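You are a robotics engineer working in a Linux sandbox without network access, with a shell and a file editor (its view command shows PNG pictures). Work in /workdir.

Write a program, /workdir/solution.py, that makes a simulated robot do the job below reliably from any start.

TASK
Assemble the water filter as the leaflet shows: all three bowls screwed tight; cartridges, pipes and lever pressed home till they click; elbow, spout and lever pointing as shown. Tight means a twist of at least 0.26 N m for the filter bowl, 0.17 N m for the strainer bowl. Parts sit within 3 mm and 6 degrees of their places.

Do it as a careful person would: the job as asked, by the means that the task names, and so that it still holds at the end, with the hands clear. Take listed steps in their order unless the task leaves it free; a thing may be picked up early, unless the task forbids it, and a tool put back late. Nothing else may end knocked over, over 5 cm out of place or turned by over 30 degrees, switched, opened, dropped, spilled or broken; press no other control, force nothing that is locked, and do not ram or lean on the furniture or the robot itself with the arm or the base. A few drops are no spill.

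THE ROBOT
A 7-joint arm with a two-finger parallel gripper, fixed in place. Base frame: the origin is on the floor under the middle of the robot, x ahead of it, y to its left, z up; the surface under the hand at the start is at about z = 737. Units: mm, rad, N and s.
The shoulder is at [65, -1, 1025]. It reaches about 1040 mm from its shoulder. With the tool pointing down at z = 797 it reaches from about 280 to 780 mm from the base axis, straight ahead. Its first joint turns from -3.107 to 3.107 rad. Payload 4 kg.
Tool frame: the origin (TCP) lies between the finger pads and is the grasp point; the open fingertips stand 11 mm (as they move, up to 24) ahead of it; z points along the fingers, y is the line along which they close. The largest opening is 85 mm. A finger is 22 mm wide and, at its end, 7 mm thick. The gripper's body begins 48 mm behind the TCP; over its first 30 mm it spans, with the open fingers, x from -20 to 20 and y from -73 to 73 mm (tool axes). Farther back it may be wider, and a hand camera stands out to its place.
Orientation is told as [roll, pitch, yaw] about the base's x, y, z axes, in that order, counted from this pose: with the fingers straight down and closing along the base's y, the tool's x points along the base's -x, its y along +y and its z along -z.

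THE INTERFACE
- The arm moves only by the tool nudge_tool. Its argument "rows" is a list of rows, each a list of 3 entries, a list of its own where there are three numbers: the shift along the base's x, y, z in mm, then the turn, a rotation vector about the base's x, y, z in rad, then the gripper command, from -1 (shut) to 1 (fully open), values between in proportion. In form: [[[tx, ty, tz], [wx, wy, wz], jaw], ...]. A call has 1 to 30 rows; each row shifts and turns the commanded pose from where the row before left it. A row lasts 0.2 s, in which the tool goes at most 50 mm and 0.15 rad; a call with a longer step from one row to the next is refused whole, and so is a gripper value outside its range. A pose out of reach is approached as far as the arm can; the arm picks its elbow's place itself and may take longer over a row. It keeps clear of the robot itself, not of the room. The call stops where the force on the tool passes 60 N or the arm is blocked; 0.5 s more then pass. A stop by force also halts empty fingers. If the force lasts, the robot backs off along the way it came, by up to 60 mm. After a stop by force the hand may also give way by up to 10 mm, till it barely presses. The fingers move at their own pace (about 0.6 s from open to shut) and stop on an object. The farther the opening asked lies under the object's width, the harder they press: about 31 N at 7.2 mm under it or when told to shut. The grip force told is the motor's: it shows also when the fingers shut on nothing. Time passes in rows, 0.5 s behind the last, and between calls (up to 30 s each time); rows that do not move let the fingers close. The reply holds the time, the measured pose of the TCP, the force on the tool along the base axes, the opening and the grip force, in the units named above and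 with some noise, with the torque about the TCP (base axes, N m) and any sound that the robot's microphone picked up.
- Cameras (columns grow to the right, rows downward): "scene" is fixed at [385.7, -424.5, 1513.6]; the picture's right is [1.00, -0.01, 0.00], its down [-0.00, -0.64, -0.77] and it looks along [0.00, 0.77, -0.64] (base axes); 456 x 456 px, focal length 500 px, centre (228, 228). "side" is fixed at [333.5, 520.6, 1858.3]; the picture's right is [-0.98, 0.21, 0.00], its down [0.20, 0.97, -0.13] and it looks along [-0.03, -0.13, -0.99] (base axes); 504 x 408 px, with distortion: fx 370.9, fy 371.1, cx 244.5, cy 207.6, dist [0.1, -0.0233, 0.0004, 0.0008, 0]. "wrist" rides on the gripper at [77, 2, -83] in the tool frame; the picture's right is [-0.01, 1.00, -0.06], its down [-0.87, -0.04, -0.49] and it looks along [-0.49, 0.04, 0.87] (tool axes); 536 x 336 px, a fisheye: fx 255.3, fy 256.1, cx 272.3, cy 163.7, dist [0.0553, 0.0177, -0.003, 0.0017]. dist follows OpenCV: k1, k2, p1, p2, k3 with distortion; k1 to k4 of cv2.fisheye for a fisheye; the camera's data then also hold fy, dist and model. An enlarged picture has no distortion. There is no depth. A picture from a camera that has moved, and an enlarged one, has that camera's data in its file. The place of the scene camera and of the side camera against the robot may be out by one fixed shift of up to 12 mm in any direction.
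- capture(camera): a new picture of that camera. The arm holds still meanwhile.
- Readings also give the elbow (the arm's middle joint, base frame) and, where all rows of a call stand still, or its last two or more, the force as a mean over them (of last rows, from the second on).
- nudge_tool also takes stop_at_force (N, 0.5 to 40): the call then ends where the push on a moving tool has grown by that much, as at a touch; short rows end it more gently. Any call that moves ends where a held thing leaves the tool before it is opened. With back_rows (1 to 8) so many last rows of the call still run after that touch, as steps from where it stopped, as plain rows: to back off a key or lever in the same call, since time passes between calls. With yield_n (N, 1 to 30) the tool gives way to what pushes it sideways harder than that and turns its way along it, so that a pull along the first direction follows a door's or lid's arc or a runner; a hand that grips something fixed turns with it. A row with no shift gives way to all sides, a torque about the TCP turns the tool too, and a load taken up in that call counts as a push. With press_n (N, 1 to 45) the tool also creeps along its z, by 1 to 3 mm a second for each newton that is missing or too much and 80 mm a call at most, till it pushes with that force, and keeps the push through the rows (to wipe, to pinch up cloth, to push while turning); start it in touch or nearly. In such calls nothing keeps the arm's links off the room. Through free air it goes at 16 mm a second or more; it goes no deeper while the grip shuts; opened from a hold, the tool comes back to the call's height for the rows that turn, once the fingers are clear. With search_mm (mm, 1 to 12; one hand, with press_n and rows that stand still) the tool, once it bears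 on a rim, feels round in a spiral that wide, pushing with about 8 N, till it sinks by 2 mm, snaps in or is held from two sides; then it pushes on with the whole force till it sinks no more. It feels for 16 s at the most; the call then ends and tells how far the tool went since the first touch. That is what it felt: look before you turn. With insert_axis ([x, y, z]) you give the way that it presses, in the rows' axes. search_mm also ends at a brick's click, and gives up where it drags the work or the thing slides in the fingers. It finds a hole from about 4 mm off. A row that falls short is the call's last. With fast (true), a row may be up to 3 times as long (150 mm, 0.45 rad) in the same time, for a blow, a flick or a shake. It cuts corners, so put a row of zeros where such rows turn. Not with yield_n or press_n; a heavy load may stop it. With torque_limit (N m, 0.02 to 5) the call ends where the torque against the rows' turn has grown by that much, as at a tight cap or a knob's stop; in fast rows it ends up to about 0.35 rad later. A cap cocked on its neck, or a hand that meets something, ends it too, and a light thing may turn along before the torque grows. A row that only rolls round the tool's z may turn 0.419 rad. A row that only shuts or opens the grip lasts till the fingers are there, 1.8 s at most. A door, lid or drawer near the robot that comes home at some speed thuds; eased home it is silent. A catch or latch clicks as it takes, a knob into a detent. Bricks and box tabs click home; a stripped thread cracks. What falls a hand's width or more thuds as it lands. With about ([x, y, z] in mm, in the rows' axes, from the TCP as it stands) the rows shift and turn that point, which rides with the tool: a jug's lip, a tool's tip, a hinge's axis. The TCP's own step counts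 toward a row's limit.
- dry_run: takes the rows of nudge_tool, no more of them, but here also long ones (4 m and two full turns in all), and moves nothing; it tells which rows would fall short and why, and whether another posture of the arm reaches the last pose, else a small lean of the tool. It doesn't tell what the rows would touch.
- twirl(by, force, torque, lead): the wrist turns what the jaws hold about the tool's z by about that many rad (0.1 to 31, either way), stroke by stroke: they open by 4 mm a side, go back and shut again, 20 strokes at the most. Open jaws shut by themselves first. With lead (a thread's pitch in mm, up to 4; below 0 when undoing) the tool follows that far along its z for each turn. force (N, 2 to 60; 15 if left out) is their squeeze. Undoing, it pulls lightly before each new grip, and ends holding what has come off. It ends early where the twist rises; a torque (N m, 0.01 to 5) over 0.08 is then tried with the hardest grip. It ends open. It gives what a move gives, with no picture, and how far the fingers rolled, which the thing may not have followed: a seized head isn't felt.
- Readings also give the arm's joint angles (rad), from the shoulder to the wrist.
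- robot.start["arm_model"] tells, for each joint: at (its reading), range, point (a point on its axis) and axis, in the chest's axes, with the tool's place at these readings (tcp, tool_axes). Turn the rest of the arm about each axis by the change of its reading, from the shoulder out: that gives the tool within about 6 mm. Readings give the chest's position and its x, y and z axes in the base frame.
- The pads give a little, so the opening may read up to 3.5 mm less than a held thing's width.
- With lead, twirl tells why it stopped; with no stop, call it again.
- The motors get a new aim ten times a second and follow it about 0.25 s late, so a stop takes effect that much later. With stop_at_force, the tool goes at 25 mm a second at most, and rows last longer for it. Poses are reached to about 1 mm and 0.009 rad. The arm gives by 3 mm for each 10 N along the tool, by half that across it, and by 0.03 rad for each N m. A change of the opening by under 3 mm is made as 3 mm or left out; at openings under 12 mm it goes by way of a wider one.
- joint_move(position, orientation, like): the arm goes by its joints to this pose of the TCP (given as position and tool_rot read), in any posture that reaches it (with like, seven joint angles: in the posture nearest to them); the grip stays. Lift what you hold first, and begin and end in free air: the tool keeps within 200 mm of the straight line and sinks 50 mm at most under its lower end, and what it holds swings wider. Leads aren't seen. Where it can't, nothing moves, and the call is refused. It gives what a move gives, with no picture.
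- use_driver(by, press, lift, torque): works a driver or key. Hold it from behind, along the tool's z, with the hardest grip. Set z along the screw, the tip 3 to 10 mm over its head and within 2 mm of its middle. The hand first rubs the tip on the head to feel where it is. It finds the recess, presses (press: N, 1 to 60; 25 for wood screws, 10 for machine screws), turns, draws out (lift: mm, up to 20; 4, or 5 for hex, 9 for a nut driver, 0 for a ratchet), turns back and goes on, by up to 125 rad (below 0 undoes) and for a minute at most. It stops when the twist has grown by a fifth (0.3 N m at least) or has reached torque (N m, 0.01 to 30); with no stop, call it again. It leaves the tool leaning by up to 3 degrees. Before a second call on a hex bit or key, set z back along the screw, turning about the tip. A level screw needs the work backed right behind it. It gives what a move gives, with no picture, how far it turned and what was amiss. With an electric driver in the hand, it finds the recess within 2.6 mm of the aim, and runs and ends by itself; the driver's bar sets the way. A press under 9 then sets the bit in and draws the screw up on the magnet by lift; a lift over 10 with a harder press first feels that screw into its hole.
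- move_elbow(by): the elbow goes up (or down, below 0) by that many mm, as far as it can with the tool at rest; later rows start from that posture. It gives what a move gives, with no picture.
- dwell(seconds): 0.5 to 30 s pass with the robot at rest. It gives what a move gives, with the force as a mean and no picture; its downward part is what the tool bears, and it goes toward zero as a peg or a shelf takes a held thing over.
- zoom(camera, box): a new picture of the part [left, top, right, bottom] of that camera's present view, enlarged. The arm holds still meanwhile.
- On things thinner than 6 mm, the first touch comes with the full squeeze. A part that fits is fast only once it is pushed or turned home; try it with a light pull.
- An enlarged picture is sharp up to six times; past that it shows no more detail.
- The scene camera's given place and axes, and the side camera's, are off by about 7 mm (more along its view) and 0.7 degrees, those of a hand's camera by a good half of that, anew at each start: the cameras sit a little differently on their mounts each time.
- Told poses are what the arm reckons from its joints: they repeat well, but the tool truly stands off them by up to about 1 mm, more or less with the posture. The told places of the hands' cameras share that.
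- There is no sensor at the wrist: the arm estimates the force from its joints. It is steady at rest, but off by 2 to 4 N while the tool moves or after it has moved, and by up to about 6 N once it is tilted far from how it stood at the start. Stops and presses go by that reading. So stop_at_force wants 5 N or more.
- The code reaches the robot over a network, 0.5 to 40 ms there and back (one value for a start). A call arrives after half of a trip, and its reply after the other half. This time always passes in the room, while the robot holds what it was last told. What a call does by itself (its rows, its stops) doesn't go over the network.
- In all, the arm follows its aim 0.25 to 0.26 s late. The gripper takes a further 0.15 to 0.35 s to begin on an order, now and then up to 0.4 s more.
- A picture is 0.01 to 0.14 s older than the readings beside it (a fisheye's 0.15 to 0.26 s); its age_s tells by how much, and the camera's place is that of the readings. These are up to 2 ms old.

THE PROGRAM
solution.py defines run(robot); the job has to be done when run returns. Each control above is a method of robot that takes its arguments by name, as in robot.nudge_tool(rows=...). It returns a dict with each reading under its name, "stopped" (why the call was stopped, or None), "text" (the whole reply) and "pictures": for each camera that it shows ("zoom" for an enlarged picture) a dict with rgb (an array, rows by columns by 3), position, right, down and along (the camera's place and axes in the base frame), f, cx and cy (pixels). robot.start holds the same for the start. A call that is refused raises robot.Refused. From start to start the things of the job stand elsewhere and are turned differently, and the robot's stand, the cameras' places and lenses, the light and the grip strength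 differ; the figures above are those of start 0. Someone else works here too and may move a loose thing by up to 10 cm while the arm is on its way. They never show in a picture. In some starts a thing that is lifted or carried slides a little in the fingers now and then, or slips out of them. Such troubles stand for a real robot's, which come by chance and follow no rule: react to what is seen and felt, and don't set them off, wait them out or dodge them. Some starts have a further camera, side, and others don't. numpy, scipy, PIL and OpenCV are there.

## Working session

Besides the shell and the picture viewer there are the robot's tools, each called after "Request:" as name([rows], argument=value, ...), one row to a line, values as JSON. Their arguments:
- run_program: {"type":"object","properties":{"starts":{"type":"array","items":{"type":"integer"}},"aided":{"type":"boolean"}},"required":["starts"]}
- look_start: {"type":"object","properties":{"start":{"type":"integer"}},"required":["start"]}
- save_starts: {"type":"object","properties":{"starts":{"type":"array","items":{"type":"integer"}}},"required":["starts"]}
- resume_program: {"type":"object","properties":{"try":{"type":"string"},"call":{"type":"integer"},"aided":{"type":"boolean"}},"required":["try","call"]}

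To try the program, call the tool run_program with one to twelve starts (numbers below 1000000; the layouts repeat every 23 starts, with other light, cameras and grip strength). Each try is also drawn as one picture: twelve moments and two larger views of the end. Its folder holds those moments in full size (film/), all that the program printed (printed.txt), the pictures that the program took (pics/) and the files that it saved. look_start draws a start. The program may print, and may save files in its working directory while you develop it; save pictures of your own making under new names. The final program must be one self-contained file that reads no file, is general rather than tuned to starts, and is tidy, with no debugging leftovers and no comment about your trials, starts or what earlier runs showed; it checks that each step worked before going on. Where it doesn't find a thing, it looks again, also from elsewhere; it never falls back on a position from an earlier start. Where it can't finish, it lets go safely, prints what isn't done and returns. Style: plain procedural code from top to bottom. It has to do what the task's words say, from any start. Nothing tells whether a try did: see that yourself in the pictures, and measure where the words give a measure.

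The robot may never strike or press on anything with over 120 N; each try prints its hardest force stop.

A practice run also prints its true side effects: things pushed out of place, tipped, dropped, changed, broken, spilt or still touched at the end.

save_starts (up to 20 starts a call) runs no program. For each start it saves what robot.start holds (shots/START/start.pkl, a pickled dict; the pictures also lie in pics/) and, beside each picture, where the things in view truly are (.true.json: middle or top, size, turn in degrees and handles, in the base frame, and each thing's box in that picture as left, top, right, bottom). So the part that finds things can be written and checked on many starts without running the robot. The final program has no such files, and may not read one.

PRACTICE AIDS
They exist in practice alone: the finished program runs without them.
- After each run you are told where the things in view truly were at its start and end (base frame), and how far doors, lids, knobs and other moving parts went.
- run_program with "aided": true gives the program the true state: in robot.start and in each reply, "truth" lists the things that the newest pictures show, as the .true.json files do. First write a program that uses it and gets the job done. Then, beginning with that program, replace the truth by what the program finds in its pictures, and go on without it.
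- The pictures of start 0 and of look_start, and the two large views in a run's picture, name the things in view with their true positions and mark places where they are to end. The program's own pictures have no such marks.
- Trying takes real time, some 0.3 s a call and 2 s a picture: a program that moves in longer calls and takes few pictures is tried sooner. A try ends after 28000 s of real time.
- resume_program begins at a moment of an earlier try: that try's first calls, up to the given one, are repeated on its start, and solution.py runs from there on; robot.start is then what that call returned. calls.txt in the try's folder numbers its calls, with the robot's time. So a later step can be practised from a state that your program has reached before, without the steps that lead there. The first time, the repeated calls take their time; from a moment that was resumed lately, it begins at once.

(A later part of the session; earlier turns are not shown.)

```bash
cd /workdir && cat src/10_geom.py src/20_arm.py src/30_camera.py
```

```text
"""Assembles the water filter in the order of its leaflet.

Units are mm, rad and N. A pose is a 4 x 4 matrix. Sizes of the kit are given for
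a kit of scale 1; the scale of the kit at hand is measured on its manifold.
"""
from types import SimpleNamespace as Record

import cv2
import numpy as np
from scipy import ndimage
from scipy.optimize import least_squares
from scipy.sparse.csgraph import dijkstra
from scipy.spatial.transform import Rotation

X, Y, Z = np.eye(3)
FINGERS_DOWN = np.diag([-1.0, 1.0, -1.0])
FULL_OPENING = 85.0
ROOM = 22.0  # the gap that the hand keeps on its way


# ---------------------------------------------------------------- geometry

def unit(v):
    v = np.asarray(v, float)
    return v / np.maximum(np.linalg.norm(v, axis=-1, keepdims=True), 1e-12)


def turn(vector):
    return Rotation.from_rotvec(vector).as_matrix()


def turn_vector(matrix):
    return Rotation.from_matrix(matrix).as_rotvec()


def heading(angle):
    return np.array([np.cos(angle), np.sin(angle), 0.0])


def bearing(v):
    return np.arctan2(v[1], v[0])


def wrap(angle):
    return (angle + np.pi) % (2 * np.pi) - np.pi


def angle_between(a, b):
    return np.arccos(np.clip(unit(a) @ unit(b), -1, 1))


def lattice(*ranges):
    """All combinations of the values of some ranges, one to a row."""
    return np.stack(np.meshgrid(*[np.arange(*r, dtype=float) for r in ranges], indexing="ij"), -1).reshape(-1, len(ranges))


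def pose(place=(0, 0, 0), axes=np.eye(3)):
    matrix = np.eye(4)
    matrix[:3, :3], matrix[:3, 3] = axes, place
    return matrix


def frame(z, x):
    """Axes with the given z, and with x as near to the given one as may be."""
    z = unit(z)
    y = unit(np.cross(z, x))
    return np.column_stack([np.cross(y, z), y, z])


def inverse(matrix):
    return np.linalg.inv(matrix)


def shifted(matrix, shift):
    return pose(shift) @ matrix


def turned_about(matrix, point, vector):
    return pose(point, turn(vector)) @ pose(-np.asarray(point)) @ matrix


def carry(matrix, points):
    """The points, given in the frame of a pose or of a stack of poses."""
    points = np.asarray(points, float)
    if matrix.ndim == 2:
        return points @ matrix[:3, :3].T + matrix[:3, 3]
    return points @ matrix[:, :3, :3].transpose(0, 2, 1) + matrix[:, None, :3, 3]


def difference(start, end):
    """The shift and the turn that lead from one pose to another."""
    return end[:3, 3] - start[:3, 3], turn_vector(end[:3, :3] @ start[:3, :3].T)


def straight_way(start, end, step=40.0, turn_step=0.13):
    shift, vector = difference(start, end)
    count = int(max(np.linalg.norm(shift) / step, np.linalg.norm(vector) / turn_step)) + 1
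    return np.array([pose(start[:3, 3] + shift * k / count, turn(vector * k / count) @ start[:3, :3])
                     for k in range(1, count + 1)])


def box(where, low, high):
    low, high = np.asarray(low, float), np.asarray(high, float)
    return Record(round=False, into=inverse(where @ pose((low + high) / 2)), half=(high - low) / 2)


def cylinder(start, end, radius):
    start, end = np.asarray(start, float), np.asarray(end, float)
    axis = end - start
    axes = frame(axis, np.eye(3)[np.argmin(np.abs(axis))])
    return Record(round=True, into=inverse(pose((start + end) / 2, axes)),
                  half=np.array([radius, np.linalg.norm(axis) / 2]))


def distance_to(solid, points):
    """Signed distance of points from a box or a cylinder."""
    local = carry(solid.into, points)
    if solid.round:
        local = np.stack([np.hypot(local[..., 0], local[..., 1]), local[..., 2]], -1)
    over = np.abs(local) - solid.half
    return np.linalg.norm(np.maximum(over, 0), axis=-1) + np.minimum(over.max(-1), 0)


def blocked(solids, eye, points, swell=0.0):
    """Whether any of the solids, swollen by some mm, stands between the eye and each point."""
    hit = np.zeros(points.shape[:-1], bool)
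    for solid in solids:
        start, half = carry(solid.into, eye), solid.half + swell
        ray = carry(solid.into, points) - start + 1e-7
        if solid.round:
            a, b = (ray[..., :2] ** 2).sum(-1), ray[..., :2] @ start[:2]
            root = np.sqrt(np.maximum(b * b - a * (start[:2] @ start[:2] - half[0] ** 2), 0))
            ends = [np.stack([(side * root - b) / a, (side * half[1] - start[2]) / ray[..., 2]], -1) for side in (-1, 1)]
        else:
            ends = [(side * half - start) / ray for side in (-1, 1)]
        hit |= np.maximum(np.minimum(*ends).max(-1), 0) < np.minimum(np.maximum(*ends).min(-1), 1)
    return hit


# ---------------------------------------------------------------- the arm's model

def chain(axes, points, angles):
    """The displacement of each link for a stack of joint angles."""
    total = np.tile(np.eye(4), (len(angles), 1, 1))
    links = []
    for k in range(angles.shape[1]):
        step = np.tile(np.eye(4), (len(angles), 1, 1))
        step[:, :3, :3] = turn(angles[:, k, None] * axes[k])
        step[:, :3, 3] = points[k] - step[:, :3, :3] @ points[k]
        total = total @ step
        links.append(total)
    return links


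def read_arm(start):
    """The arm's joints and tool in the base frame, with all joint angles at zero."""
    model = start["arm_model"]
    chest = pose(start["chest position"], np.array(start["chest axes"]).T)
    axes, points = unit(model["axis"]) @ chest[:3, :3].T, carry(chest, model["point"])
    links = [link[0] for link in chain(axes, points, -np.array([model["at"]]))]
    tool = links[6] @ chest @ pose(model["tcp"], np.array(model["tool_axes"]).T)
    axes = np.array([link[:3, :3] @ axis for link, axis in zip(links, axes)])
    points = np.array([carry(link, point) for link, point in zip(links, points)])
    hand_length = (tool[:3, 3] - points[5]) @ tool[:3, 2]
    return Record(axes=axes, points=points, tool=tool, range=np.array(model["range"]),
                  hand_length=hand_length, wrist=carry(tool, -hand_length * Z))


def tool_at(arm, joints):
    return chain(arm.axes, arm.points, joints)[6] @ arm.tool


def joints_for(arm, tools, swivel=0.0):
    """Joint angles, elbow up, for a stack of tool poses, and how far each set is from its limits."""
    wrist = tools[:, :3, 3] - arm.hand_length * tools[:, :3, 2]
    out = wrist - [arm.points[0, 0], arm.points[0, 1], arm.points[1, 2]]
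    upper, fore = arm.points[3, 2] - arm.points[1, 2], arm.wrist[2] - arm.points[3, 2]
    bend = np.arccos(np.clip(((out ** 2).sum(1) - upper ** 2 - fore ** 2) / (2 * upper * fore), -1, 0.99))
    joints = np.zeros((len(tools), 7))
    aside = fore * np.sin(bend) * np.sin(swivel)
    ahead = np.sqrt(np.maximum((out[:, :2] ** 2).sum(1) - aside ** 2, 1))
    joints[:, 0] = np.arctan2(out[:, 1], out[:, 0]) + np.arctan2(aside, ahead)
    joints[:, 1] = np.arctan2(ahead, out[:, 2]) - np.arctan2(fore * np.sin(bend) * np.cos(swivel),
                                                             upper + fore * np.cos(bend))
    joints[:, 2], joints[:, 3] = swivel, bend
    for _ in range(5):
        links = chain(arm.axes, arm.points, joints[:, :4])
        reached = carry(links[3], [arm.wrist])[:, 0]
        slopes = np.stack([np.cross(links[k][:, :3, :3] @ arm.axes[k],
                                    reached - carry(links[k], [arm.points[k]])[:, 0]) for k in (0, 1, 3)], 1)
        step = np.linalg.solve(slopes @ slopes.transpose(0, 2, 1) + 10 * np.eye(3),
                               slopes @ (wrist - reached)[..., None])
        joints[:, [0, 1, 3]] += np.clip(step[..., 0], -0.4, 0.4)
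    basis = frame(arm.axes[4], np.cross(arm.axes[5], arm.axes[4]))
    rest = basis.T @ links[3][:, :3, :3].transpose(0, 2, 1) @ tools[:, :3, :3] @ arm.tool[:3, :3].T @ basis
    joints[:, 4] = np.arctan2(rest[:, 1, 2], rest[:, 0, 2])
    joints[:, 5] = np.arccos(np.clip(rest[:, 2, 2], -1, 1))
    joints[:, 6] = np.arctan2(rest[:, 2, 1], -rest[:, 2, 0]) * np.sign(arm.axes[6] @ arm.axes[4])
    slack = np.minimum(joints - arm.range[:, 0], arm.range[:, 1] - joints).min(1)
    slack = np.minimum(slack, np.minimum(joints[:, 5], joints[:, 3]) - 0.2)
    return joints, np.where(np.linalg.norm(wrist - reached, axis=1) < 0.5, slack, -1.0)


def fingertip(opening):
    """How far the fingertips stand ahead of the TCP at an opening."""
    return np.sqrt(57.5 ** 2 - (opening / 2 - 5.7) ** 2) - 33.0


def finger_balls(opening):
    """Balls (x, y, z, radius) that cover the two fingertips, in the tool frame."""
    tip, half = fingertip(opening), opening / 2
    profile = [(0, 0), (7, 0), (0, 9), (10, 9), (0, 18), (13, 18), (0, 28), (14, 28), (0, 38), (16, 38)]
    return np.array([[x, side * (half + out), tip - back, 0.0]
                     for side in (-1, 1) for x in (-11, 0, 11) for out, back in profile])


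def hand_balls(job, opening):
    """Balls that cover the hand behind its fingertips, with its camera and the wrist."""
    tip, half = fingertip(opening), opening / 2
    outer = np.linspace((half + 25.5, tip - 51), (55.5 + opening / 12, -63.5 - opening * 0.28), 6)
    inner = [*np.linspace((half + 7.5, tip - 44.5), (13, -77), 5), (5, -66), (30, -80), (46, -84)]
    balls = [[x, side * y, z, 7] for side in (-1, 1) for links, wide in ((outer, 7), (inner, 13))
             for y, z in links for x in (-wide, 0, wide)]
    balls += [[0, 0, z, 42] for z in range(-110, -290, -25)] + [[0, 0, -310, 65]]
    balls += [[-46, y, z, 16] for y in (-9, 9) for z in (-82, -98, -114)]
    balls += [[64, y, -155, 26] for y in (-30, 0, 30)]
    balls += [[*carry(job.mount, -12 * Z), 25], [55, 0, -112, 20]]
    return np.array(balls, float)


# ---------------------------------------------------------------- moving the arm

def gaps_of(job, balls, tools, ignore=()):
    """For each tool pose, the least gap between the balls and the room."""
    points = carry(tools, balls[:, :3])
    gaps = np.full(len(tools), 500.0)
    for name, solids in job.solids.items():
        if name not in ignore:
            for solid in solids:
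                gaps = np.minimum(gaps, (distance_to(solid, points) - balls[:, 3]).min(1))
    return gaps


def forearm_gaps(job, joints):
    link = chain(job.arm.axes, job.arm.points, joints[:, :4])[3]
    balls = np.column_stack([np.linspace(job.arm.points[3], job.arm.wrist, 6), np.full(6, 60.0)])
    return gaps_of(job, balls, link)


def travel_gaps(job, joints):
    balls = np.vstack([finger_balls(job.opening), hand_balls(job, job.opening), job.load])
    return np.minimum(gaps_of(job, balls, tool_at(job.arm, joints)), forearm_gaps(job, joints))


def note(job, reply, aim=None):
    """Keeps the readings of a reply, and the commanded pose, from which the next rows count."""
    job.reply = reply
    job.tool = pose(reply["position"], Rotation.from_euler("xyz", reply["tool_rot"]).as_matrix() @ FINGERS_DOWN)
    job.opening = float(np.clip(reply["width"], 0, FULL_OPENING))
    job.force = np.array(reply.get("mean force", reply["wrist_force"]))
    job.joints = np.array(reply["joint angles"])
    job.heard += reply["text"].count("heard: snap")
    job.aim = job.tool
    if aim is not None and not reply["stopped"]:
        shift, vector = difference(job.tool, aim)
        if np.linalg.norm(shift) < 2:
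            job.aim = pose(job.tool[:3, 3] + 0.7 * shift, turn(0.7 * vector) @ job.tool[:3, :3])
    return reply


def follow(job, way, still=0, **options):
    """Leads the tool through a list of poses, then rests for some rows. False if it was stopped."""
    way = list(way) + [way[-1]] * still
    for first in range(0, len(way), 28):
        rows, last = [], job.aim
        for aim in way[first:first + 28]:
            for step in straight_way(last, aim, 49.0, 0.148):
                shift, vector = difference(last, step)
                rows.append([shift.round(3).tolist(), vector.round(5).tolist(), job.jaw])
                last = step
        if note(job, job.robot.nudge_tool(rows=rows[:30], **options), last)["stopped"]:
            return False
    return True


def glide(job, target, step=25.0, still=0, **options):
    return follow(job, straight_way(job.tool, target, step), still, **options)


def joint_way(start, end):
    return np.linspace(start, end, int(np.abs((end - start) / [0.04, 0.04, 0.1, 0.05, 0.08, 0.08, 0.12]).max()) + 2)


def stations(job, tool):
    """Poses above a tool pose and nearer to the robot, by which a way may lead."""
    inward = -unit((tool[:3, 3] - job.arm.points[0]) * [1, 1, 0])
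    upright = pose(tool[:3, 3], frame(-Z, tool[:3, 0]))
    poses = [shifted(tool, Z * up + inward * back) for up, back in ((50, 0), (120, 0), (60, 90), (160, 110))]
    for reach, height in ((450, 260), (400, 420)):
        place = job.arm.points[0] * [1, 1, 0] - inward * reach + Z * (job.level + height)
        poses.append(pose(place, upright[:3, :3]))
    return poses


def plan_way(job, target):
    """The joint angles at the corners of the shortest clear way to a tool pose, or None."""
    nodes, slack = joints_for(job.arm, np.array([job.tool, target] + stations(job, job.tool) + stations(job, target)))
    nodes[0], slack[0] = job.joints, 1.0
    if slack[1] < 0:
        return None
    nodes = nodes[(slack >= 0.08) | (np.arange(len(nodes)) < 2)]
    room = np.minimum(travel_gaps(job, nodes) - 3, ROOM)
    room[2:] = ROOM
    cost = np.abs((nodes[:, None] - nodes) * [1, 1, 0.4, 0.8, 0.5, 0.5, 0.3]).max(-1) + 0.05
    clear = set()
    while True:
        before = dijkstra(cost, indices=0, return_predecessors=True)[1]
        if before[1] < 0:
            return None
        legs, node = [], 1
        while node:
            legs.insert(0, (before[node], node))
            node = before[node]
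        if clear.issuperset(legs):
            return nodes[[end for _, end in legs]]
        a, b = next(leg for leg in legs if leg not in clear)
        way = joint_way(nodes[a], nodes[b])
        count = np.arange(len(way))
        if (travel_gaps(job, way) < np.minimum(np.minimum(room[a] + count, room[b] + count[::-1]), ROOM)).any():
            cost[a, b] = cost[b, a] = np.inf
        else:
            clear.add((a, b))


def swing_to(job, joints):
    """Goes straight to some joint angles: by the joints, or where that is refused, piece by piece by rows."""
    tool = tool_at(job.arm, joints[None])[0]
    angles = Rotation.from_matrix(tool[:3, :3] @ FINGERS_DOWN).as_euler("xyz")
    way = tool_at(job.arm, joint_way(job.joints, joints))[1:]
    for piece in np.array_split(way, min(len(way), 4)):
        try:
            note(job, job.robot.joint_move(position=tool[:3, 3].tolist(), orientation=angles.tolist(),
                                           like=joints.tolist()), tool)
            break
        except job.robot.Refused:
            if not follow(job, piece):
                break
    shift, vector = difference(job.tool, tool)
    return not job.reply["stopped"] and np.linalg.norm(shift) < 12 and np.linalg.norm(vector) < 0.06


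def travel(job, target):
    """Takes the hand and its load to a pose through free air. False if it doesn't get there."""
    way = plan_way(job, target)
    return way is not None and all(swing_to(job, joints) for joints in way)


def rest(job, seconds=0.5):
    note(job, job.robot.dwell(seconds=seconds), job.aim)


# ---------------------------------------------------------------- the cameras

def camera_pose(picture):
    return pose(picture["position"], frame(picture["along"], picture["right"]))


def fisheye_pixel(lens, ray):
    angle = np.arctan2(np.hypot(ray[0], ray[1]), ray[2])
    bent = angle * np.polyval([*lens["dist"][::-1], 1.0], angle ** 2)
    return np.array([lens["cx"], lens["cy"]]) + bent * unit(ray[:2]) * [lens["f"], lens["fy"]]


def enlarge(job, camera, middle, half):
    """A view of the square round a pixel of a camera."""
    size = np.array(job.lenses[camera]["rgb"].shape[1::-1])
    half = np.clip(half, size.max() / 13, size.min() / 2.4)
    middle = np.clip(middle, half, size - half)
    square = [int(v) for v in np.round([*(middle - half), *(middle + half)])]
    picture = job.robot.zoom(camera=camera, box=square)["pictures"]["zoom"]
    told = camera_pose(picture)
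    return Record(rgb=np.asarray(picture["rgb"], np.uint8), told=told, pose=told @ job.corrections[camera],
                  f=picture["f"], centre=np.array([picture["cx"], picture["cy"]]) - 0.5, tool=job.tool, opening=job.opening)


def snap(job, point, radius):
    """The hand camera's view of a ball round a point, from where the hand is."""
    lens, ray = job.lenses["wrist"], carry(inverse(job.tool @ job.mount), point)
    return enlarge(job, "wrist", fisheye_pixel(lens, ray), lens["f"] * np.arctan2(radius, np.linalg.norm(ray)))


def snap_from_afar(job, point, radius):
    """The scene camera's view of a ball round a point."""
    lens = job.lenses["scene"]
    ray = carry(inverse(camera_pose(lens) @ job.corrections["scene"]), point)
    return enlarge(job, "scene", [lens["cx"], lens["cy"]] + lens["f"] * ray[:2] / ray[2], lens["f"] * radius / ray[2])


def second_view(job, point, radius):
    """A list with the scene camera's view of a point, or an empty one if that camera couldn't be aligned."""
    return [snap_from_afar(job, point, radius)] if job.scene_aligned else []


def project(view, points):
    local = (np.asarray(points) - view.pose[:3, 3]) @ view.pose[:3, :3]
    return view.centre + view.f * local[..., :2] / np.maximum(local[..., 2:], 1.0)


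def rays(view, pixels):
    flat = (np.asarray(pixels, float) - view.centre) / view.f
    return unit(np.concatenate([flat, np.ones_like(flat[..., :1])], -1) @ view.pose[:3, :3].T)


def on_level(view, pixels, level):
    ray = rays(view, pixels)
    return view.pose[:3, 3] + ray * (level - view.pose[2, 3]) / np.minimum(ray[..., 2:], -0.05)


def look_at(job, point, radius, distance, toward=Z, spin=None, screens=()):
    """Takes the camera to see a point, from as near to the direction `toward` as it can."""
    sight = frame([-0.24, 0, 0.97], X)
    leans = [(0.0, 0.0)] + [(lean, k * np.pi / 4) for lean in (0.2, 0.4, 0.65) for k in range(8)]
    poses, costs = [], []
    for lean, side in leans:
        back = frame(toward, X) @ turn(heading(side) * lean) @ Z
        hidden = blocked(screens, point + back * distance, point + ring_points(radius / 2, 0, 12)).mean()
        for extra in (0, 50, 120):
            for roll in np.arange(12) * np.pi / 6 if spin is None else spin + np.array([0, -0.3, 0.3]):
                axes = frame(-back, heading(roll)) @ sight.T
                poses.append(pose(point + back * (distance + extra) - axes @ job.mount[:3, 3], axes))
                costs.append(lean * 4 + extra / 60 + hidden * 6)
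    poses = np.array(poses)
    joints, slack = joints_for(job.arm, poses)
    costs = costs + np.abs(joints - job.joints).max(1) * 0.4 + np.maximum(0.6 - slack, 0) * 3
    usable = np.flatnonzero(slack > 0.1)
    usable = usable[travel_gaps(job, joints[usable]) > 25] if len(usable) else usable
    for k in usable[np.argsort(costs[usable])][:4]:
        if travel(job, poses[k]):
            rest(job)
            return snap(job, point, radius)
    return None


def begin(robot):
    """Everything that the program knows, as it stands at the start."""
    job = Record(robot=robot, arm=read_arm(robot.start), lenses=robot.start["pictures"], scene_aligned=False,
                 corrections={"wrist": np.eye(4), "scene": np.eye(4)}, jaw=1.0, heard=0, held=None,
                 load=np.zeros((0, 4)), solids={}, level=737.0, scale=1.0, parts={})
    note(job, robot.start)
    job.mount = inverse(job.tool) @ camera_pose(job.lenses["wrist"])
    return job
```

```bash
cd /workdir && cat src/40_edges.py src/50_room.py src/60_kit.py
```

```text
# ---------------------------------------------------------------- edges and outlines

TINTS = np.array([[1 / 3, 1 / 3, 1 / 3], [1.0, -1.0, 0.0], [0.5, 0.5, -1.0]], np.float32)


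def tints(view):
    """The picture as brightness, red against green, and yellow against blue."""
    if not hasattr(view, "tints"):
        view.tints = cv2.GaussianBlur(view.rgb.astype(np.float32), (0, 0), 1.0) @ TINTS.T
    return view.tints


def sample(image, pixels):
    pixels = np.asarray(pixels, np.float32)
    flat = pixels.reshape(len(pixels), -1, 2)
    values = cv2.remap(image, flat[..., 0], flat[..., 1], cv2.INTER_LINEAR, borderMode=cv2.BORDER_REPLICATE)
    return values.reshape(pixels.shape[:-1] + image.shape[2:])


def in_picture(view, pixels, margin=4):
    return ((pixels > margin) & (pixels < np.array(view.rgb.shape[1::-1]) - 1 - margin)).all(-1)


def pixel_size(view, points):
    """The mm that one pixel covers at these points."""
    return np.maximum((points - view.pose[:3, 3]) @ view.pose[:3, 2], 1.0) / view.f


def nearest_edges(view, pixels, normals, reach, contrast=None):
    """For each pixel, how far along its normal the clearest edge within `reach` pixels lies, and its strength.

    With `contrast`, only a fall of that mix of the tints along the normal counts as an edge.
    """
    steps = np.arange(-np.ceil(reach) - 2, np.ceil(reach) + 2.1, 0.5)
    line = pixels[:, None] + normals[:, None] * steps[:, None]
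    along = normals[:, None, ::-1] * [1.5, -1.5]
    profile = sum(sample(tints(view), line + k * along) for k in (-1, 0, 1)) / 3
    slope = (profile[:, 2:] - profile[:, :-2]) / (profile[..., :1].mean(1, keepdims=True) + 25)
    strength = np.linalg.norm(slope, axis=-1) if contrast is None else np.maximum(-slope @ contrast, 0)
    before, middle, after = strength[:, :-2], strength[:, 1:-1], strength[:, 2:]
    merit = (middle >= before) * (middle > after) * np.sqrt(middle) * np.exp(-0.5 * (steps[2:-2] / reach) ** 2)
    rows, best = np.arange(len(pixels)), merit.argmax(1)
    before, middle, after = before[rows, best], middle[rows, best], after[rows, best]
    offset = steps[2:-2][best] + 0.25 * np.clip((after - before) / np.maximum(2 * middle - before - after, 1e-9), -1, 1)
    return offset, middle * (merit[rows, best] > 0)


def ring_points(radius, height, count=48):
    angles = np.arange(count) * 2 * np.pi / count
    return np.column_stack([radius * np.cos(angles), radius * np.sin(angles), np.full(count, height)])


def loop_normals(pixels):
    """Outward normals of a closed convex loop of pixels."""
    normals = unit((np.roll(pixels, -1, 0) - np.roll(pixels, 1, 0))[:, ::-1] * [1, -1])
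    return normals * np.sign((normals * (pixels - pixels.mean(0))).sum())


def hidden_by_hand(view, points):
    tip, half = fingertip(view.opening), view.opening / 2
    pieces = [((-11, half + 1, tip - 38), (11, half + 9, tip)), ((-11, half + 1, tip - 38), (11, half + 16, tip - 12)),
              ((-20, half + 1, tip - 62), (20, half + 34, tip - 38))]
    fingers = [box(view.tool @ pose(axes=turn(Z * side)), *piece) for side in (0, np.pi) for piece in pieces]
    body = [box(view.tool, (-20, -68, -90), (20, 68, -52)), cylinder(*carry(view.tool, [-75 * Z, -350 * Z]), 42)]
    return blocked(fingers + body, view.pose[:3, 3], points, 1.5)


# ---------------------------------------------------------------- the manifold and the room

BLUER, LIGHTER = np.array([0.0, 0.0, -1.0]), np.array([1.0, 0.0, 0.0])
COLLETS = np.array([[-128.4, -36.1, 53.0], [0.8, -43.0, 53.0], [56.8, -43.0, 53.0], [133.85, 34.2, 53.0]])
NECKS = np.array([[-12.3, 22.05, 48.8], [69.75, 22.05, 48.8]])
STRAINER_NECK = np.array([-87.4, 22.05, 44.7])
VALVE = np.array([125.85, -32.0, 37.9])
DECK = 32.7
LEAFLET_LEAN = 0.52
LANDMARKS = ([(place, 9.4, BLUER) for place in COLLETS] + [(place - 0.4 * Z, 5.0, LIGHTER) for place in NECKS]
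             + [(place, 22.2, LIGHTER) for place in NECKS] + [(STRAINER_NECK, 14.2, LIGHTER), (VALVE, 11.9, LIGHTER)])


def on_manifold(job, points):
    return carry(job.manifold, np.asarray(points) * job.scale)


def blue_spots(view, level):
    """The pixels at the middle of the blue patches that are of a collet's size."""
    blue = -tints(view)[..., 2] / (tints(view)[..., 0] + 12)
    spots = []
    for least in (0.2, 0.1, 0.32):
        patches = cv2.morphologyEx((blue > least).astype(np.uint8), cv2.MORPH_CLOSE, np.ones((3, 3)))
        for contour in cv2.findContours(patches, cv2.RETR_EXTERNAL, cv2.CHAIN_APPROX_NONE)[0]:
            middle, radius = cv2.minEnclosingCircle(contour)
            size = radius * pixel_size(view, on_level(view, middle, level))
            if (7 < size < 12.5 and cv2.contourArea(cv2.convexHull(contour)) > 1.7 * radius ** 2
                    and all(np.linalg.norm(spot - middle) > radius for spot in spots)):
                spots.append(np.array(middle))
    return np.reshape(spots, (-1, 2))


def spot_manifold(job, view):
    """Places the manifold roughly, by the pattern of its four blue collets. False if they aren't in view."""
    level = job.level + COLLETS[0, 2]
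    spots = on_level(view, blue_spots(view, level), level)[:, :2] @ [1, 1j]
    pattern = COLLETS[:, :2] @ [1, 1j]
    least = 5.0
    for first in spots:
        for last in spots:
            factor = (last - first) / (pattern[3] - pattern[0])
            origin = first - factor * pattern[0]
            miss = np.abs((origin + factor * pattern)[:, None] - spots).min(1).max()
            if 0.82 < abs(factor) < 1.2 and miss < least:
                least, job.scale = miss, abs(factor)
                job.manifold = pose([origin.real, origin.imag, job.level], turn(Z * np.angle(factor)))
    return least < 5.0


def landmark_edges(job, view, reach):
    """Points on the manifold's round edges, where they are seen, and the edges' normals in mm a pixel."""
    found = [(np.zeros((0, 3)), np.zeros((0, 2)), np.zeros((0, 2)))]
    for place, radius, contrast in LANDMARKS:
        points = place + ring_points(radius, 0, 32)
        world = on_manifold(job, points)
        pixels, size = project(view, world), pixel_size(view, world).mean()
        if in_picture(view, pixels).any():
            normals = loop_normals(pixels)
            offset, strength = nearest_edges(view, pixels, normals, reach / size, contrast)
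            far_side = ((project(view, world + Z) - pixels) * normals).sum(1) * size > -0.15
            good = in_picture(view, pixels, 8) & (strength > 0.02) & (far_side | (radius < 6) | (radius > 13))
            found.append((points[good], (pixels + normals * offset[:, None])[good], normals[good] * size))
    return [np.concatenate(column) for column in zip(*found)]


def collet_spots(job, view):
    """As landmark_edges, but coarse: the middles of the collets, each once for columns and once for rows."""
    spots = blue_spots(view, job.level + COLLETS[0, 2] * job.scale)
    found = [(np.zeros((0, 3)), np.zeros((0, 2)), np.zeros((0, 2)))]
    for place in COLLETS:
        pixel, size = project(view, on_manifold(job, place)), pixel_size(view, on_manifold(job, place))
        misses = np.linalg.norm(spots - pixel, axis=1) * size
        if len(spots) and misses.min() < 24 and in_picture(view, spots[misses.argmin()], 10 / size):
            found.append(([place] * 2, [spots[misses.argmin()]] * 2, np.eye(2) * size))
    return [np.concatenate(column) for column in zip(*found)]


def calibrate(job, views):
    """Fits the camera's place on the hand together with the manifold's pose and scale. False if it fits badly."""
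    manifold, scale, told = job.manifold, job.scale, job.mount @ inverse(job.corrections["wrist"])

    def misses(x):
        job.corrections["wrist"] = pose(x[:3], turn(x[3:6] / 400))
        job.manifold, job.scale = manifold @ pose(x[6:9] * 3, turn(Z * x[9] / 100)), scale + x[10] / 100
        for view in views:
            view.pose = view.told @ job.corrections["wrist"]
        return np.concatenate([((project(view, on_manifold(job, points)) - pixels) * normals).sum(1)
                               for view, (points, pixels, normals) in zip(views, seen)] + [x / 30])

    guess = np.zeros(11)
    for reach in (None, None, 2.0, 1.2, 0.8):
        seen = [landmark_edges(job, view, reach) if reach else collet_spots(job, view) for view in views]
        guess = least_squares(misses, guess, loss="soft_l1", f_scale=(reach or 3) / 4).x
        left = np.abs(misses(guess))
        job.level = job.manifold[2, 3]
    job.mount = told @ job.corrections["wrist"]
    return (left < 0.3).sum() > max(300, 0.6 * len(left))


def top_view(view, where, low, high, step=1.0):
    """The picture's tints laid flat on a rectangle in the plane of a pose, and which of it the picture covers."""
    grid = np.stack(np.meshgrid(np.arange(low[0], high[0], step), np.arange(low[1], high[1], step), [0.0]), -1)
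    points = carry(where, grid[:, :, 0])
    pixels = project(view, points)
    return sample(tints(view), pixels), in_picture(view, pixels) & ~hidden_by_hand(view, points)


def find_worktop(job, views):
    """The worktop's frame (x along its front edge, y to the wall), and its extent in that frame."""
    def profiles(where):
        sums = np.zeros((3, 400, 640))
        for view in views:
            flat, seen = top_view(view, where, (-640, -400), (640, 400), 2.0)
            seen = cv2.erode(seen.astype(np.uint8), np.ones((3, 3))) / (flat[..., 0] + 25)
            back, right = np.gradient(flat, axis=(0, 1))
            sums += np.clip([back[..., 0] / 3, np.linalg.norm(back, axis=2), np.linalg.norm(right, axis=2)] * seen,
                            -0.1, 0.1)
        return sums[0, :, 110:530].sum(1), sums[1, :, 110:530].sum(1), sums[2, 130:310].sum(0)

    frames = [job.worktop @ pose(axes=turn(Z * angle)) for angle in np.arange(-0.3, 0.3, 0.012)]
    where = max(frames, key=lambda f: profiles(f)[0][:160].max())
    rise, across, along = profiles(where)
    front = rise[:160].argmax()
    back = front + 205 + across[front + 205:front + 245].argmax()
    left, right = 45 + along[45:115].argmax(), 510 + along[510:585].argmax()
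    return where, np.array([[left * 2 - 640, front * 2 - 400], [right * 2 - 640, back * 2 - 400]], float)


def find_leaflet(job, view):
    """The frame of the leaning leaflet (x along its foot, y up its face) and its width, found by its ruled grid."""
    light = tints(view)[..., 0]
    dark = np.minimum(cv2.morphologyEx(light, cv2.MORPH_BLACKHAT, np.ones((5, 5))) / (light + 25), 0.04)
    grid = [[x, y, 0] for x in np.linspace(-0.483, 0.483, 5) for y in np.linspace(0.04, 0.64, 25)]
    grid += [[x, y, 0] for y in np.linspace(0.03, 0.652, 4) for x in np.linspace(-0.47, 0.47, 36)]
    middle, back = job.extent[:, 0].mean(), job.extent[1, 1]

    def frame_of(aside, gap, yaw, width):
        return (job.worktop @ pose([middle + aside, back - gap - 0.459 * width, 0], turn(Z * yaw / 200))
                @ pose(axes=turn(X * (np.pi / 2 - LEAFLET_LEAN))))

    def best(guesses, blur, count):
        places = np.array([frame_of(*guess) @ np.diag([guess[3]] * 3 + [1]) for guess in guesses])
        merit = sample(cv2.GaussianBlur(dark, (0, 0), blur), project(view, carry(places, grid))).mean(1)
        return guesses[np.argsort(-merit)[:count]]

    guesses = best(lattice((-24, 50, 6), (-12, 36, 6), (-14, 15, 7), (372, 460, 12)), 2.5, 12)
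    for step in (3.0, 1.5, 1.0):
        guesses = best((guesses[:, None] + lattice(*[(-1, 2, 1)] * 4) * step).reshape(-1, 4), step / 2, 4)
    return frame_of(*guesses[0]), guesses[0, 3]


def on_worktop(job, along, back, up=0.0):
    """A point given from the middle of the worktop's front edge."""
    return carry(job.worktop, [job.extent[:, 0].mean() + along, job.extent[0, 1] + back, up])


def find_manifold(job):
    """Looks down on the place that the scene camera faces, then round the robot, till the manifold is seen."""
    scene = camera_pose(job.robot.start["pictures"]["scene"])
    faced = scene[:3, 3] + scene[:3, 2] * (job.level - scene[2, 3]) / scene[2, 2]
    for aside, reach in ((0, 480), (0.3, 480), (-0.3, 480), (0, 600), (0.7, 500), (-0.7, 500), (1.1, 500), (-1.1, 500)):
        azimuth = bearing(faced) + aside
        view = look_at(job, heading(azimuth) * reach + Z * (job.level + 30), 270, 440, Z, azimuth)
        if view and spot_manifold(job, view):
            return True
    return False


def measure_manifold(job):
    """Sees the manifold from far, near and aslant, which tells its pose and the camera's place on the hand."""
    middle = on_manifold(job, 45 * Z)
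    along, azimuth = job.worktop[:3, 0], bearing(middle)
    plan = [(0, 250, 400, Z, azimuth), (80, 95, 200, Z, azimuth - 1.6), (0, 150, 220, Z, azimuth),
            (-80, 95, 200, Z, azimuth + 1.6), (0, 150, 270, Z - 0.9 * along, None), (0, 150, 270, Z + 0.9 * along, None)]
    views = [look_at(job, middle + along * aside, *how) for aside, *how in plan]
    views = [view for view in views if view]
    return len(views) > 3 and calibrate(job, views)


def set_leaflet(job, face, width, spare):
    job.solids["leaflet"] = [box(face, [-0.505 * width - spare, -20, -0.7 * width],
                                 [0.505 * width + spare, 0.73 * width + spare, spare])]
    job.screens = [box(face, [-0.505 * width, 0, -3], [0.505 * width, 0.73 * width, 0]),
                   box(pose(face[:3, 3], frame(Z, face[:3, 0])), [-0.505 * width, 0, 0], [0.505 * width, 0.46 * width, 3])]


def face_worktop(job):
    """Takes the worktop to lie round the manifold, till it is measured."""
    away = np.sign(job.manifold[:3, 1] @ job.manifold[:3, 3])
    job.worktop = pose(job.manifold[:3, 3], frame(Z, job.manifold[:3, 0] * away))
    job.extent = np.array([[-470.0, -170.0], [470.0, 280.0]])


def overview(job, lean=0.0):
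    """Pictures that cover the worktop."""
    places = [(-340, 330), (-340, 100), (0, 40), (340, 100), (340, 330)]
    views = [look_at(job, on_worktop(job, *place), 215, 400, Z - lean * job.worktop[:3, 1]) for place in places]
    return [view for view in views if view]


def learn_room(job):
    """Measures the manifold, the worktop and the leaflet. Gives pictures of the worktop, or None."""
    glide(job, shifted(job.tool, Z * max(job.level + 350 - job.tool[2, 3], 1)), stop_at_force=20)
    job.solids["unseen"] = [box(np.eye(4), (-2000, -2000, 0), (2000, 2000, job.level + 290))]
    if not find_manifold(job):
        return None
    face_worktop(job)
    set_leaflet(job, job.worktop @ pose(80 * Y, turn(X * (np.pi / 2 - LEAFLET_LEAN))), 440, 20)
    job.solids["unseen"] = [box(job.worktop, (-2000, -2000, -100), (2000, 2000, 60))] + [
        box(job.worktop @ pose(X * side * 700), (-490, -200, 0), (490, 400, 175)) for side in (-1, 1)]
    job.solids["wall"] = [box(job.worktop, (-2000, 300, 0), (2000, 900, 2000))]
    if not measure_manifold(job):
        return None
    face_worktop(job)
    job.solids["wall"] = [box(job.worktop, (-2000, 220, 0), (2000, 900, 2000))]
    views = overview(job)
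    job.worktop, job.extent = find_worktop(job, views)
    view = look_at(job, on_worktop(job, 0, 330, 125), 300, 450, Z - 0.6 * job.worktop[:3, 1])
    if not view:
        return None
    set_leaflet(job, *find_leaflet(job, view), 2)
    (left, front), (right, back) = job.extent
    lean = pose(Y * (back - 300), turn(X * (np.pi / 2 - LEAFLET_LEAN)))
    job.solids["table"] = [box(job.worktop, (-2000, -2000, -100), (2000, 2000, 0))]
    job.solids["wall"] = [box(job.worktop, (-2000, back, 0), (2000, 900, 2000))]
    job.solids["next leaflets"] = [box(job.worktop @ lean, (right + 28, 0, -300), (right + 600, 330, 0)),
                                   box(job.worktop @ lean, (left - 600, 0, -300), (left - 150, 330, 0))]
    job.clutter = [box(job.worktop, (left - 600, front - 100, 0), (left - 28, back, 58)),
                   box(job.worktop, (right + 25, front - 300, 0), (right + 600, back, 33))]
    return views


# ---------------------------------------------------------------- the shapes of the kit
#
# A part's frame has its origin under the part's foot and z up, as it sits on the manifold.
# A piece of a part has solids, sharp edges (point, tangent) and round flanks (point on the axis, axis, radius).

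def spaced(start, end, step=2.0):
    count = int(np.linalg.norm(np.subtract(end, start)) / step) + 1
    return np.linspace(start, end, 2 * count + 1)[1::2]


def rim(middle, radius, axis=Z):
    around = ring_points(1, 0, int(radius * 2) + 10) @ frame(axis, Y).T
    return Record(solids=[], edges=np.hstack([middle + radius * around, np.cross(axis, around)]), flanks=[])


def rod(start, end, radius):
    axis = unit(np.subtract(end, start))
    return Record(solids=[cylinder(start, end, radius)], edges=[],
                  flanks=[[*point, *axis, radius] for point in spaced(start, end)])


def tube(line, radius):
    return [rod(start, end, radius) for start, end in zip(line, line[1:])]


def bend(middle, radius, first, last, count):
    return [np.add(middle, [-radius * np.cos(a), 0, radius * np.sin(a)]) for a in np.linspace(first, last, count)]


def block(low, high, step=2.0):
    corners = np.where(lattice(*[(0, 2)] * 3), high, low)
    edges = [[*point, *unit(b - a)] for a in corners for b in corners if (a != b).sum() == 1 and (b >= a).all()
             for point in spaced(a, b, step)]
    return Record(solids=[box(np.eye(4), low, high)], edges=edges, flanks=[])


def shape(scale, pieces, colour, spots, rests, usual=(0,), **more):
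    """A kind of part at the kit's scale. Its colour shows at the spots; a rest is a turn and its middle's height."""
    solids = [Record(round=s.round, into=pose(s.into[:3, 3] * scale, s.into[:3, :3]), half=s.half * scale)
              for piece in pieces for s in piece.solids]
    edges = np.array([e for piece in pieces for e in piece.edges]).reshape(-1, 6) * np.repeat([scale, 1], 3)
    flanks = np.array([f for piece in pieces for f in piece.flanks]).reshape(-1, 7) * np.repeat([scale, 1, scale], [3, 3, 1])
    spots = np.array(spots, float) * scale
    middle = spots.mean(0)
    balls = np.vstack([np.pad(edges[::3, :3], ((0, 0), (0, 1))), flanks[flanks[:, 6] < 7 * scale][::3][:, [0, 1, 2, 6]]])
    return Record(solids=solids, edges=edges, flanks=flanks, colour=colour, spots=spots, middle=middle, balls=balls,
                  usual=usual, size=np.linalg.norm(balls[:, :3] - middle, axis=1).max(),
                  rests=[pose(Z * height * scale, turn(vector)) @ pose(-middle) for vector, height in rests], **more)


def kit_shapes(scale):
    quarter = np.pi / 2

    def can(pieces, colour, radius, height, usual=(0,)):
        rests = [(Y * quarter, radius), (Y * 0, height / 2), (Y * np.pi, height / 2)]
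        return shape(scale, pieces, colour, spaced(Z * 4, Z * (height - 4), 6), rests, usual,
                     round=True, radius=radius * scale, height=height * scale)

    ring = [rim(Z * 4, 28.1), rim(Z * 4, 22.9), rod(Z * 0, Z * 4, 28.1)]
    cartridge = [rim(Z * 0.5, 16), rod(Z * 0.5, Z * 20, 16), rim(Z * 19.8, 16), rod(Z * 20, Z * 88, 15.6),
                 rim(Z * 87.7, 16), rod(Z * 88, Z * 93.8, 16), rim(Z * 93.8, 16)]
    bowl = [rim(Z * 0, 27.3), rod(Z * 0, Z * 16, 27.4), rim(Z * 16, 27.2), rod(Z * 16, Z * 105, 26.7),
            rim(Z * 105.2, 26.6)]
    strainer = [rim(Z * 0, 18.6), rod(Z * 0, Z * 16.3, 18.8), rim(Z * 16.3, 18.5), rod(Z * 16.3, Z * 53.3, 18.3),
                rim(Z * 53.4, 18.2)]
    gauze = [rim(Z * 0, 9.8), rod(Z * 0, Z * 43, 9.8), rim(Z * 43.8, 8.8)]
    link = tube([(-28, 0, 0), *bend((-14, 0, 44), 14, 0, quarter, 6), *bend((14, 0, 44), 14, quarter, np.pi, 6),
                 (28, 0, 0)], 6)
    spout = tube([(0, 0, 0), *bend((33, 0, 119), 33, 0, np.pi, 19), (66, 0, 108)], 6)
    elbow = [rim(Z * 0, 4.6), rod(Z * 2, Z * 34, 5.8), rim(Z * 35, 8.7), rod(Z * 35.5, Z * 53, 9), rim(Z * 55.9, 6.1),
             rod((9, 0, 46), (17, 0, 46), 7.2), rim((16.8, 0, 46), 7, X), rod((17, 0, 46), (36, 0, 46), 5.3),
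             rim((37, 0, 46), 4.2, X)]
    lever = [rim(Z * 0, 11.9), rod(Z * 0, Z * 19, 11.9), rim(Z * 18.8, 11.9), rim(Z * 21, 10),
             block((11.2, -3.9, 13.5), (39.7, 3.9, 19))]
    rack = [block((-95, -55, 0), (95, 55, 22), 4.0), rim((70, -30, 22), 6.3)]
    manifold = [Record(solids=[box(np.eye(4), (-160, -66, 0), (160, 66, DECK))], edges=[], flanks=[])]
    posts = [(place, 9.4, 9.4) for place in COLLETS] + [(place, 22.2, 17.2) for place in NECKS]
    for place, outer, inner in posts + [(STRAINER_NECK, 14.2, 10.5), (VALVE, 11.9, 11.9), (VALVE + 12.6 * Z, 3.75, 3.75)]:
        manifold += [rod((*place[:2], DECK), place, outer)] + [rim(place, radius) for radius in {outer, inner}]
    manifold += [rim(place, 5) for place in NECKS]
    return {
        "manifold": shape(scale, manifold, "blue", COLLETS, [], round=False),
        "seal ring": shape(scale, ring, "red", ring_points(25.4, 2, 16), [(Y * 0, 14 / scale + 2), (Y * 0, 2)],
                           round=True),
        "white cartridge": can(cartridge, "pale", 16, 95),
        "black cartridge": can(cartridge, "dark", 16, 95),
        "filter bowl": can(bowl, "blue", 27.4, 108),
        "strainer gauze": can(gauze, "grey", 9.8, 43.8, (1,)),
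        "strainer bowl": can(strainer, "pale", 18.8, 56),
        "link pipe": shape(scale, link, "pale", spaced((-20, 0, 57), (20, 0, 57), 5), [(Y * 0, 61), (X * quarter, 6)],
                           round=False),
        "inlet elbow": shape(scale, elbow, "blue", [*spaced(Z * 2, Z * 54, 5), *spaced((8, 0, 46), (35, 0, 46), 5)],
                             [(X * 1.49, 8.2), (X * -1.49, 8.2)], (0, 1), round=False),
        "tap lever": shape(scale, lever, "blue", [*ring_points(8, 16, 6), *spaced((12, 0, 16), (38, 0, 16), 5)],
                           [(Y * 0, 16), (X * np.pi, 5)], round=False),
        "curved spout": shape(scale, spout, "grey", bend((33, 0, 119), 33, 0, np.pi, 9),
                              [(Y * 0.03, 140.5), (X * quarter, 6), (X * -quarter, 6)], round=False),
        "pipe rack": shape(scale, rack, "wood", lattice((-80, 81, 32), (-45, 46, 30), (22, 23)), [(Y * 0, 22)],
                           round=False),
    }
```

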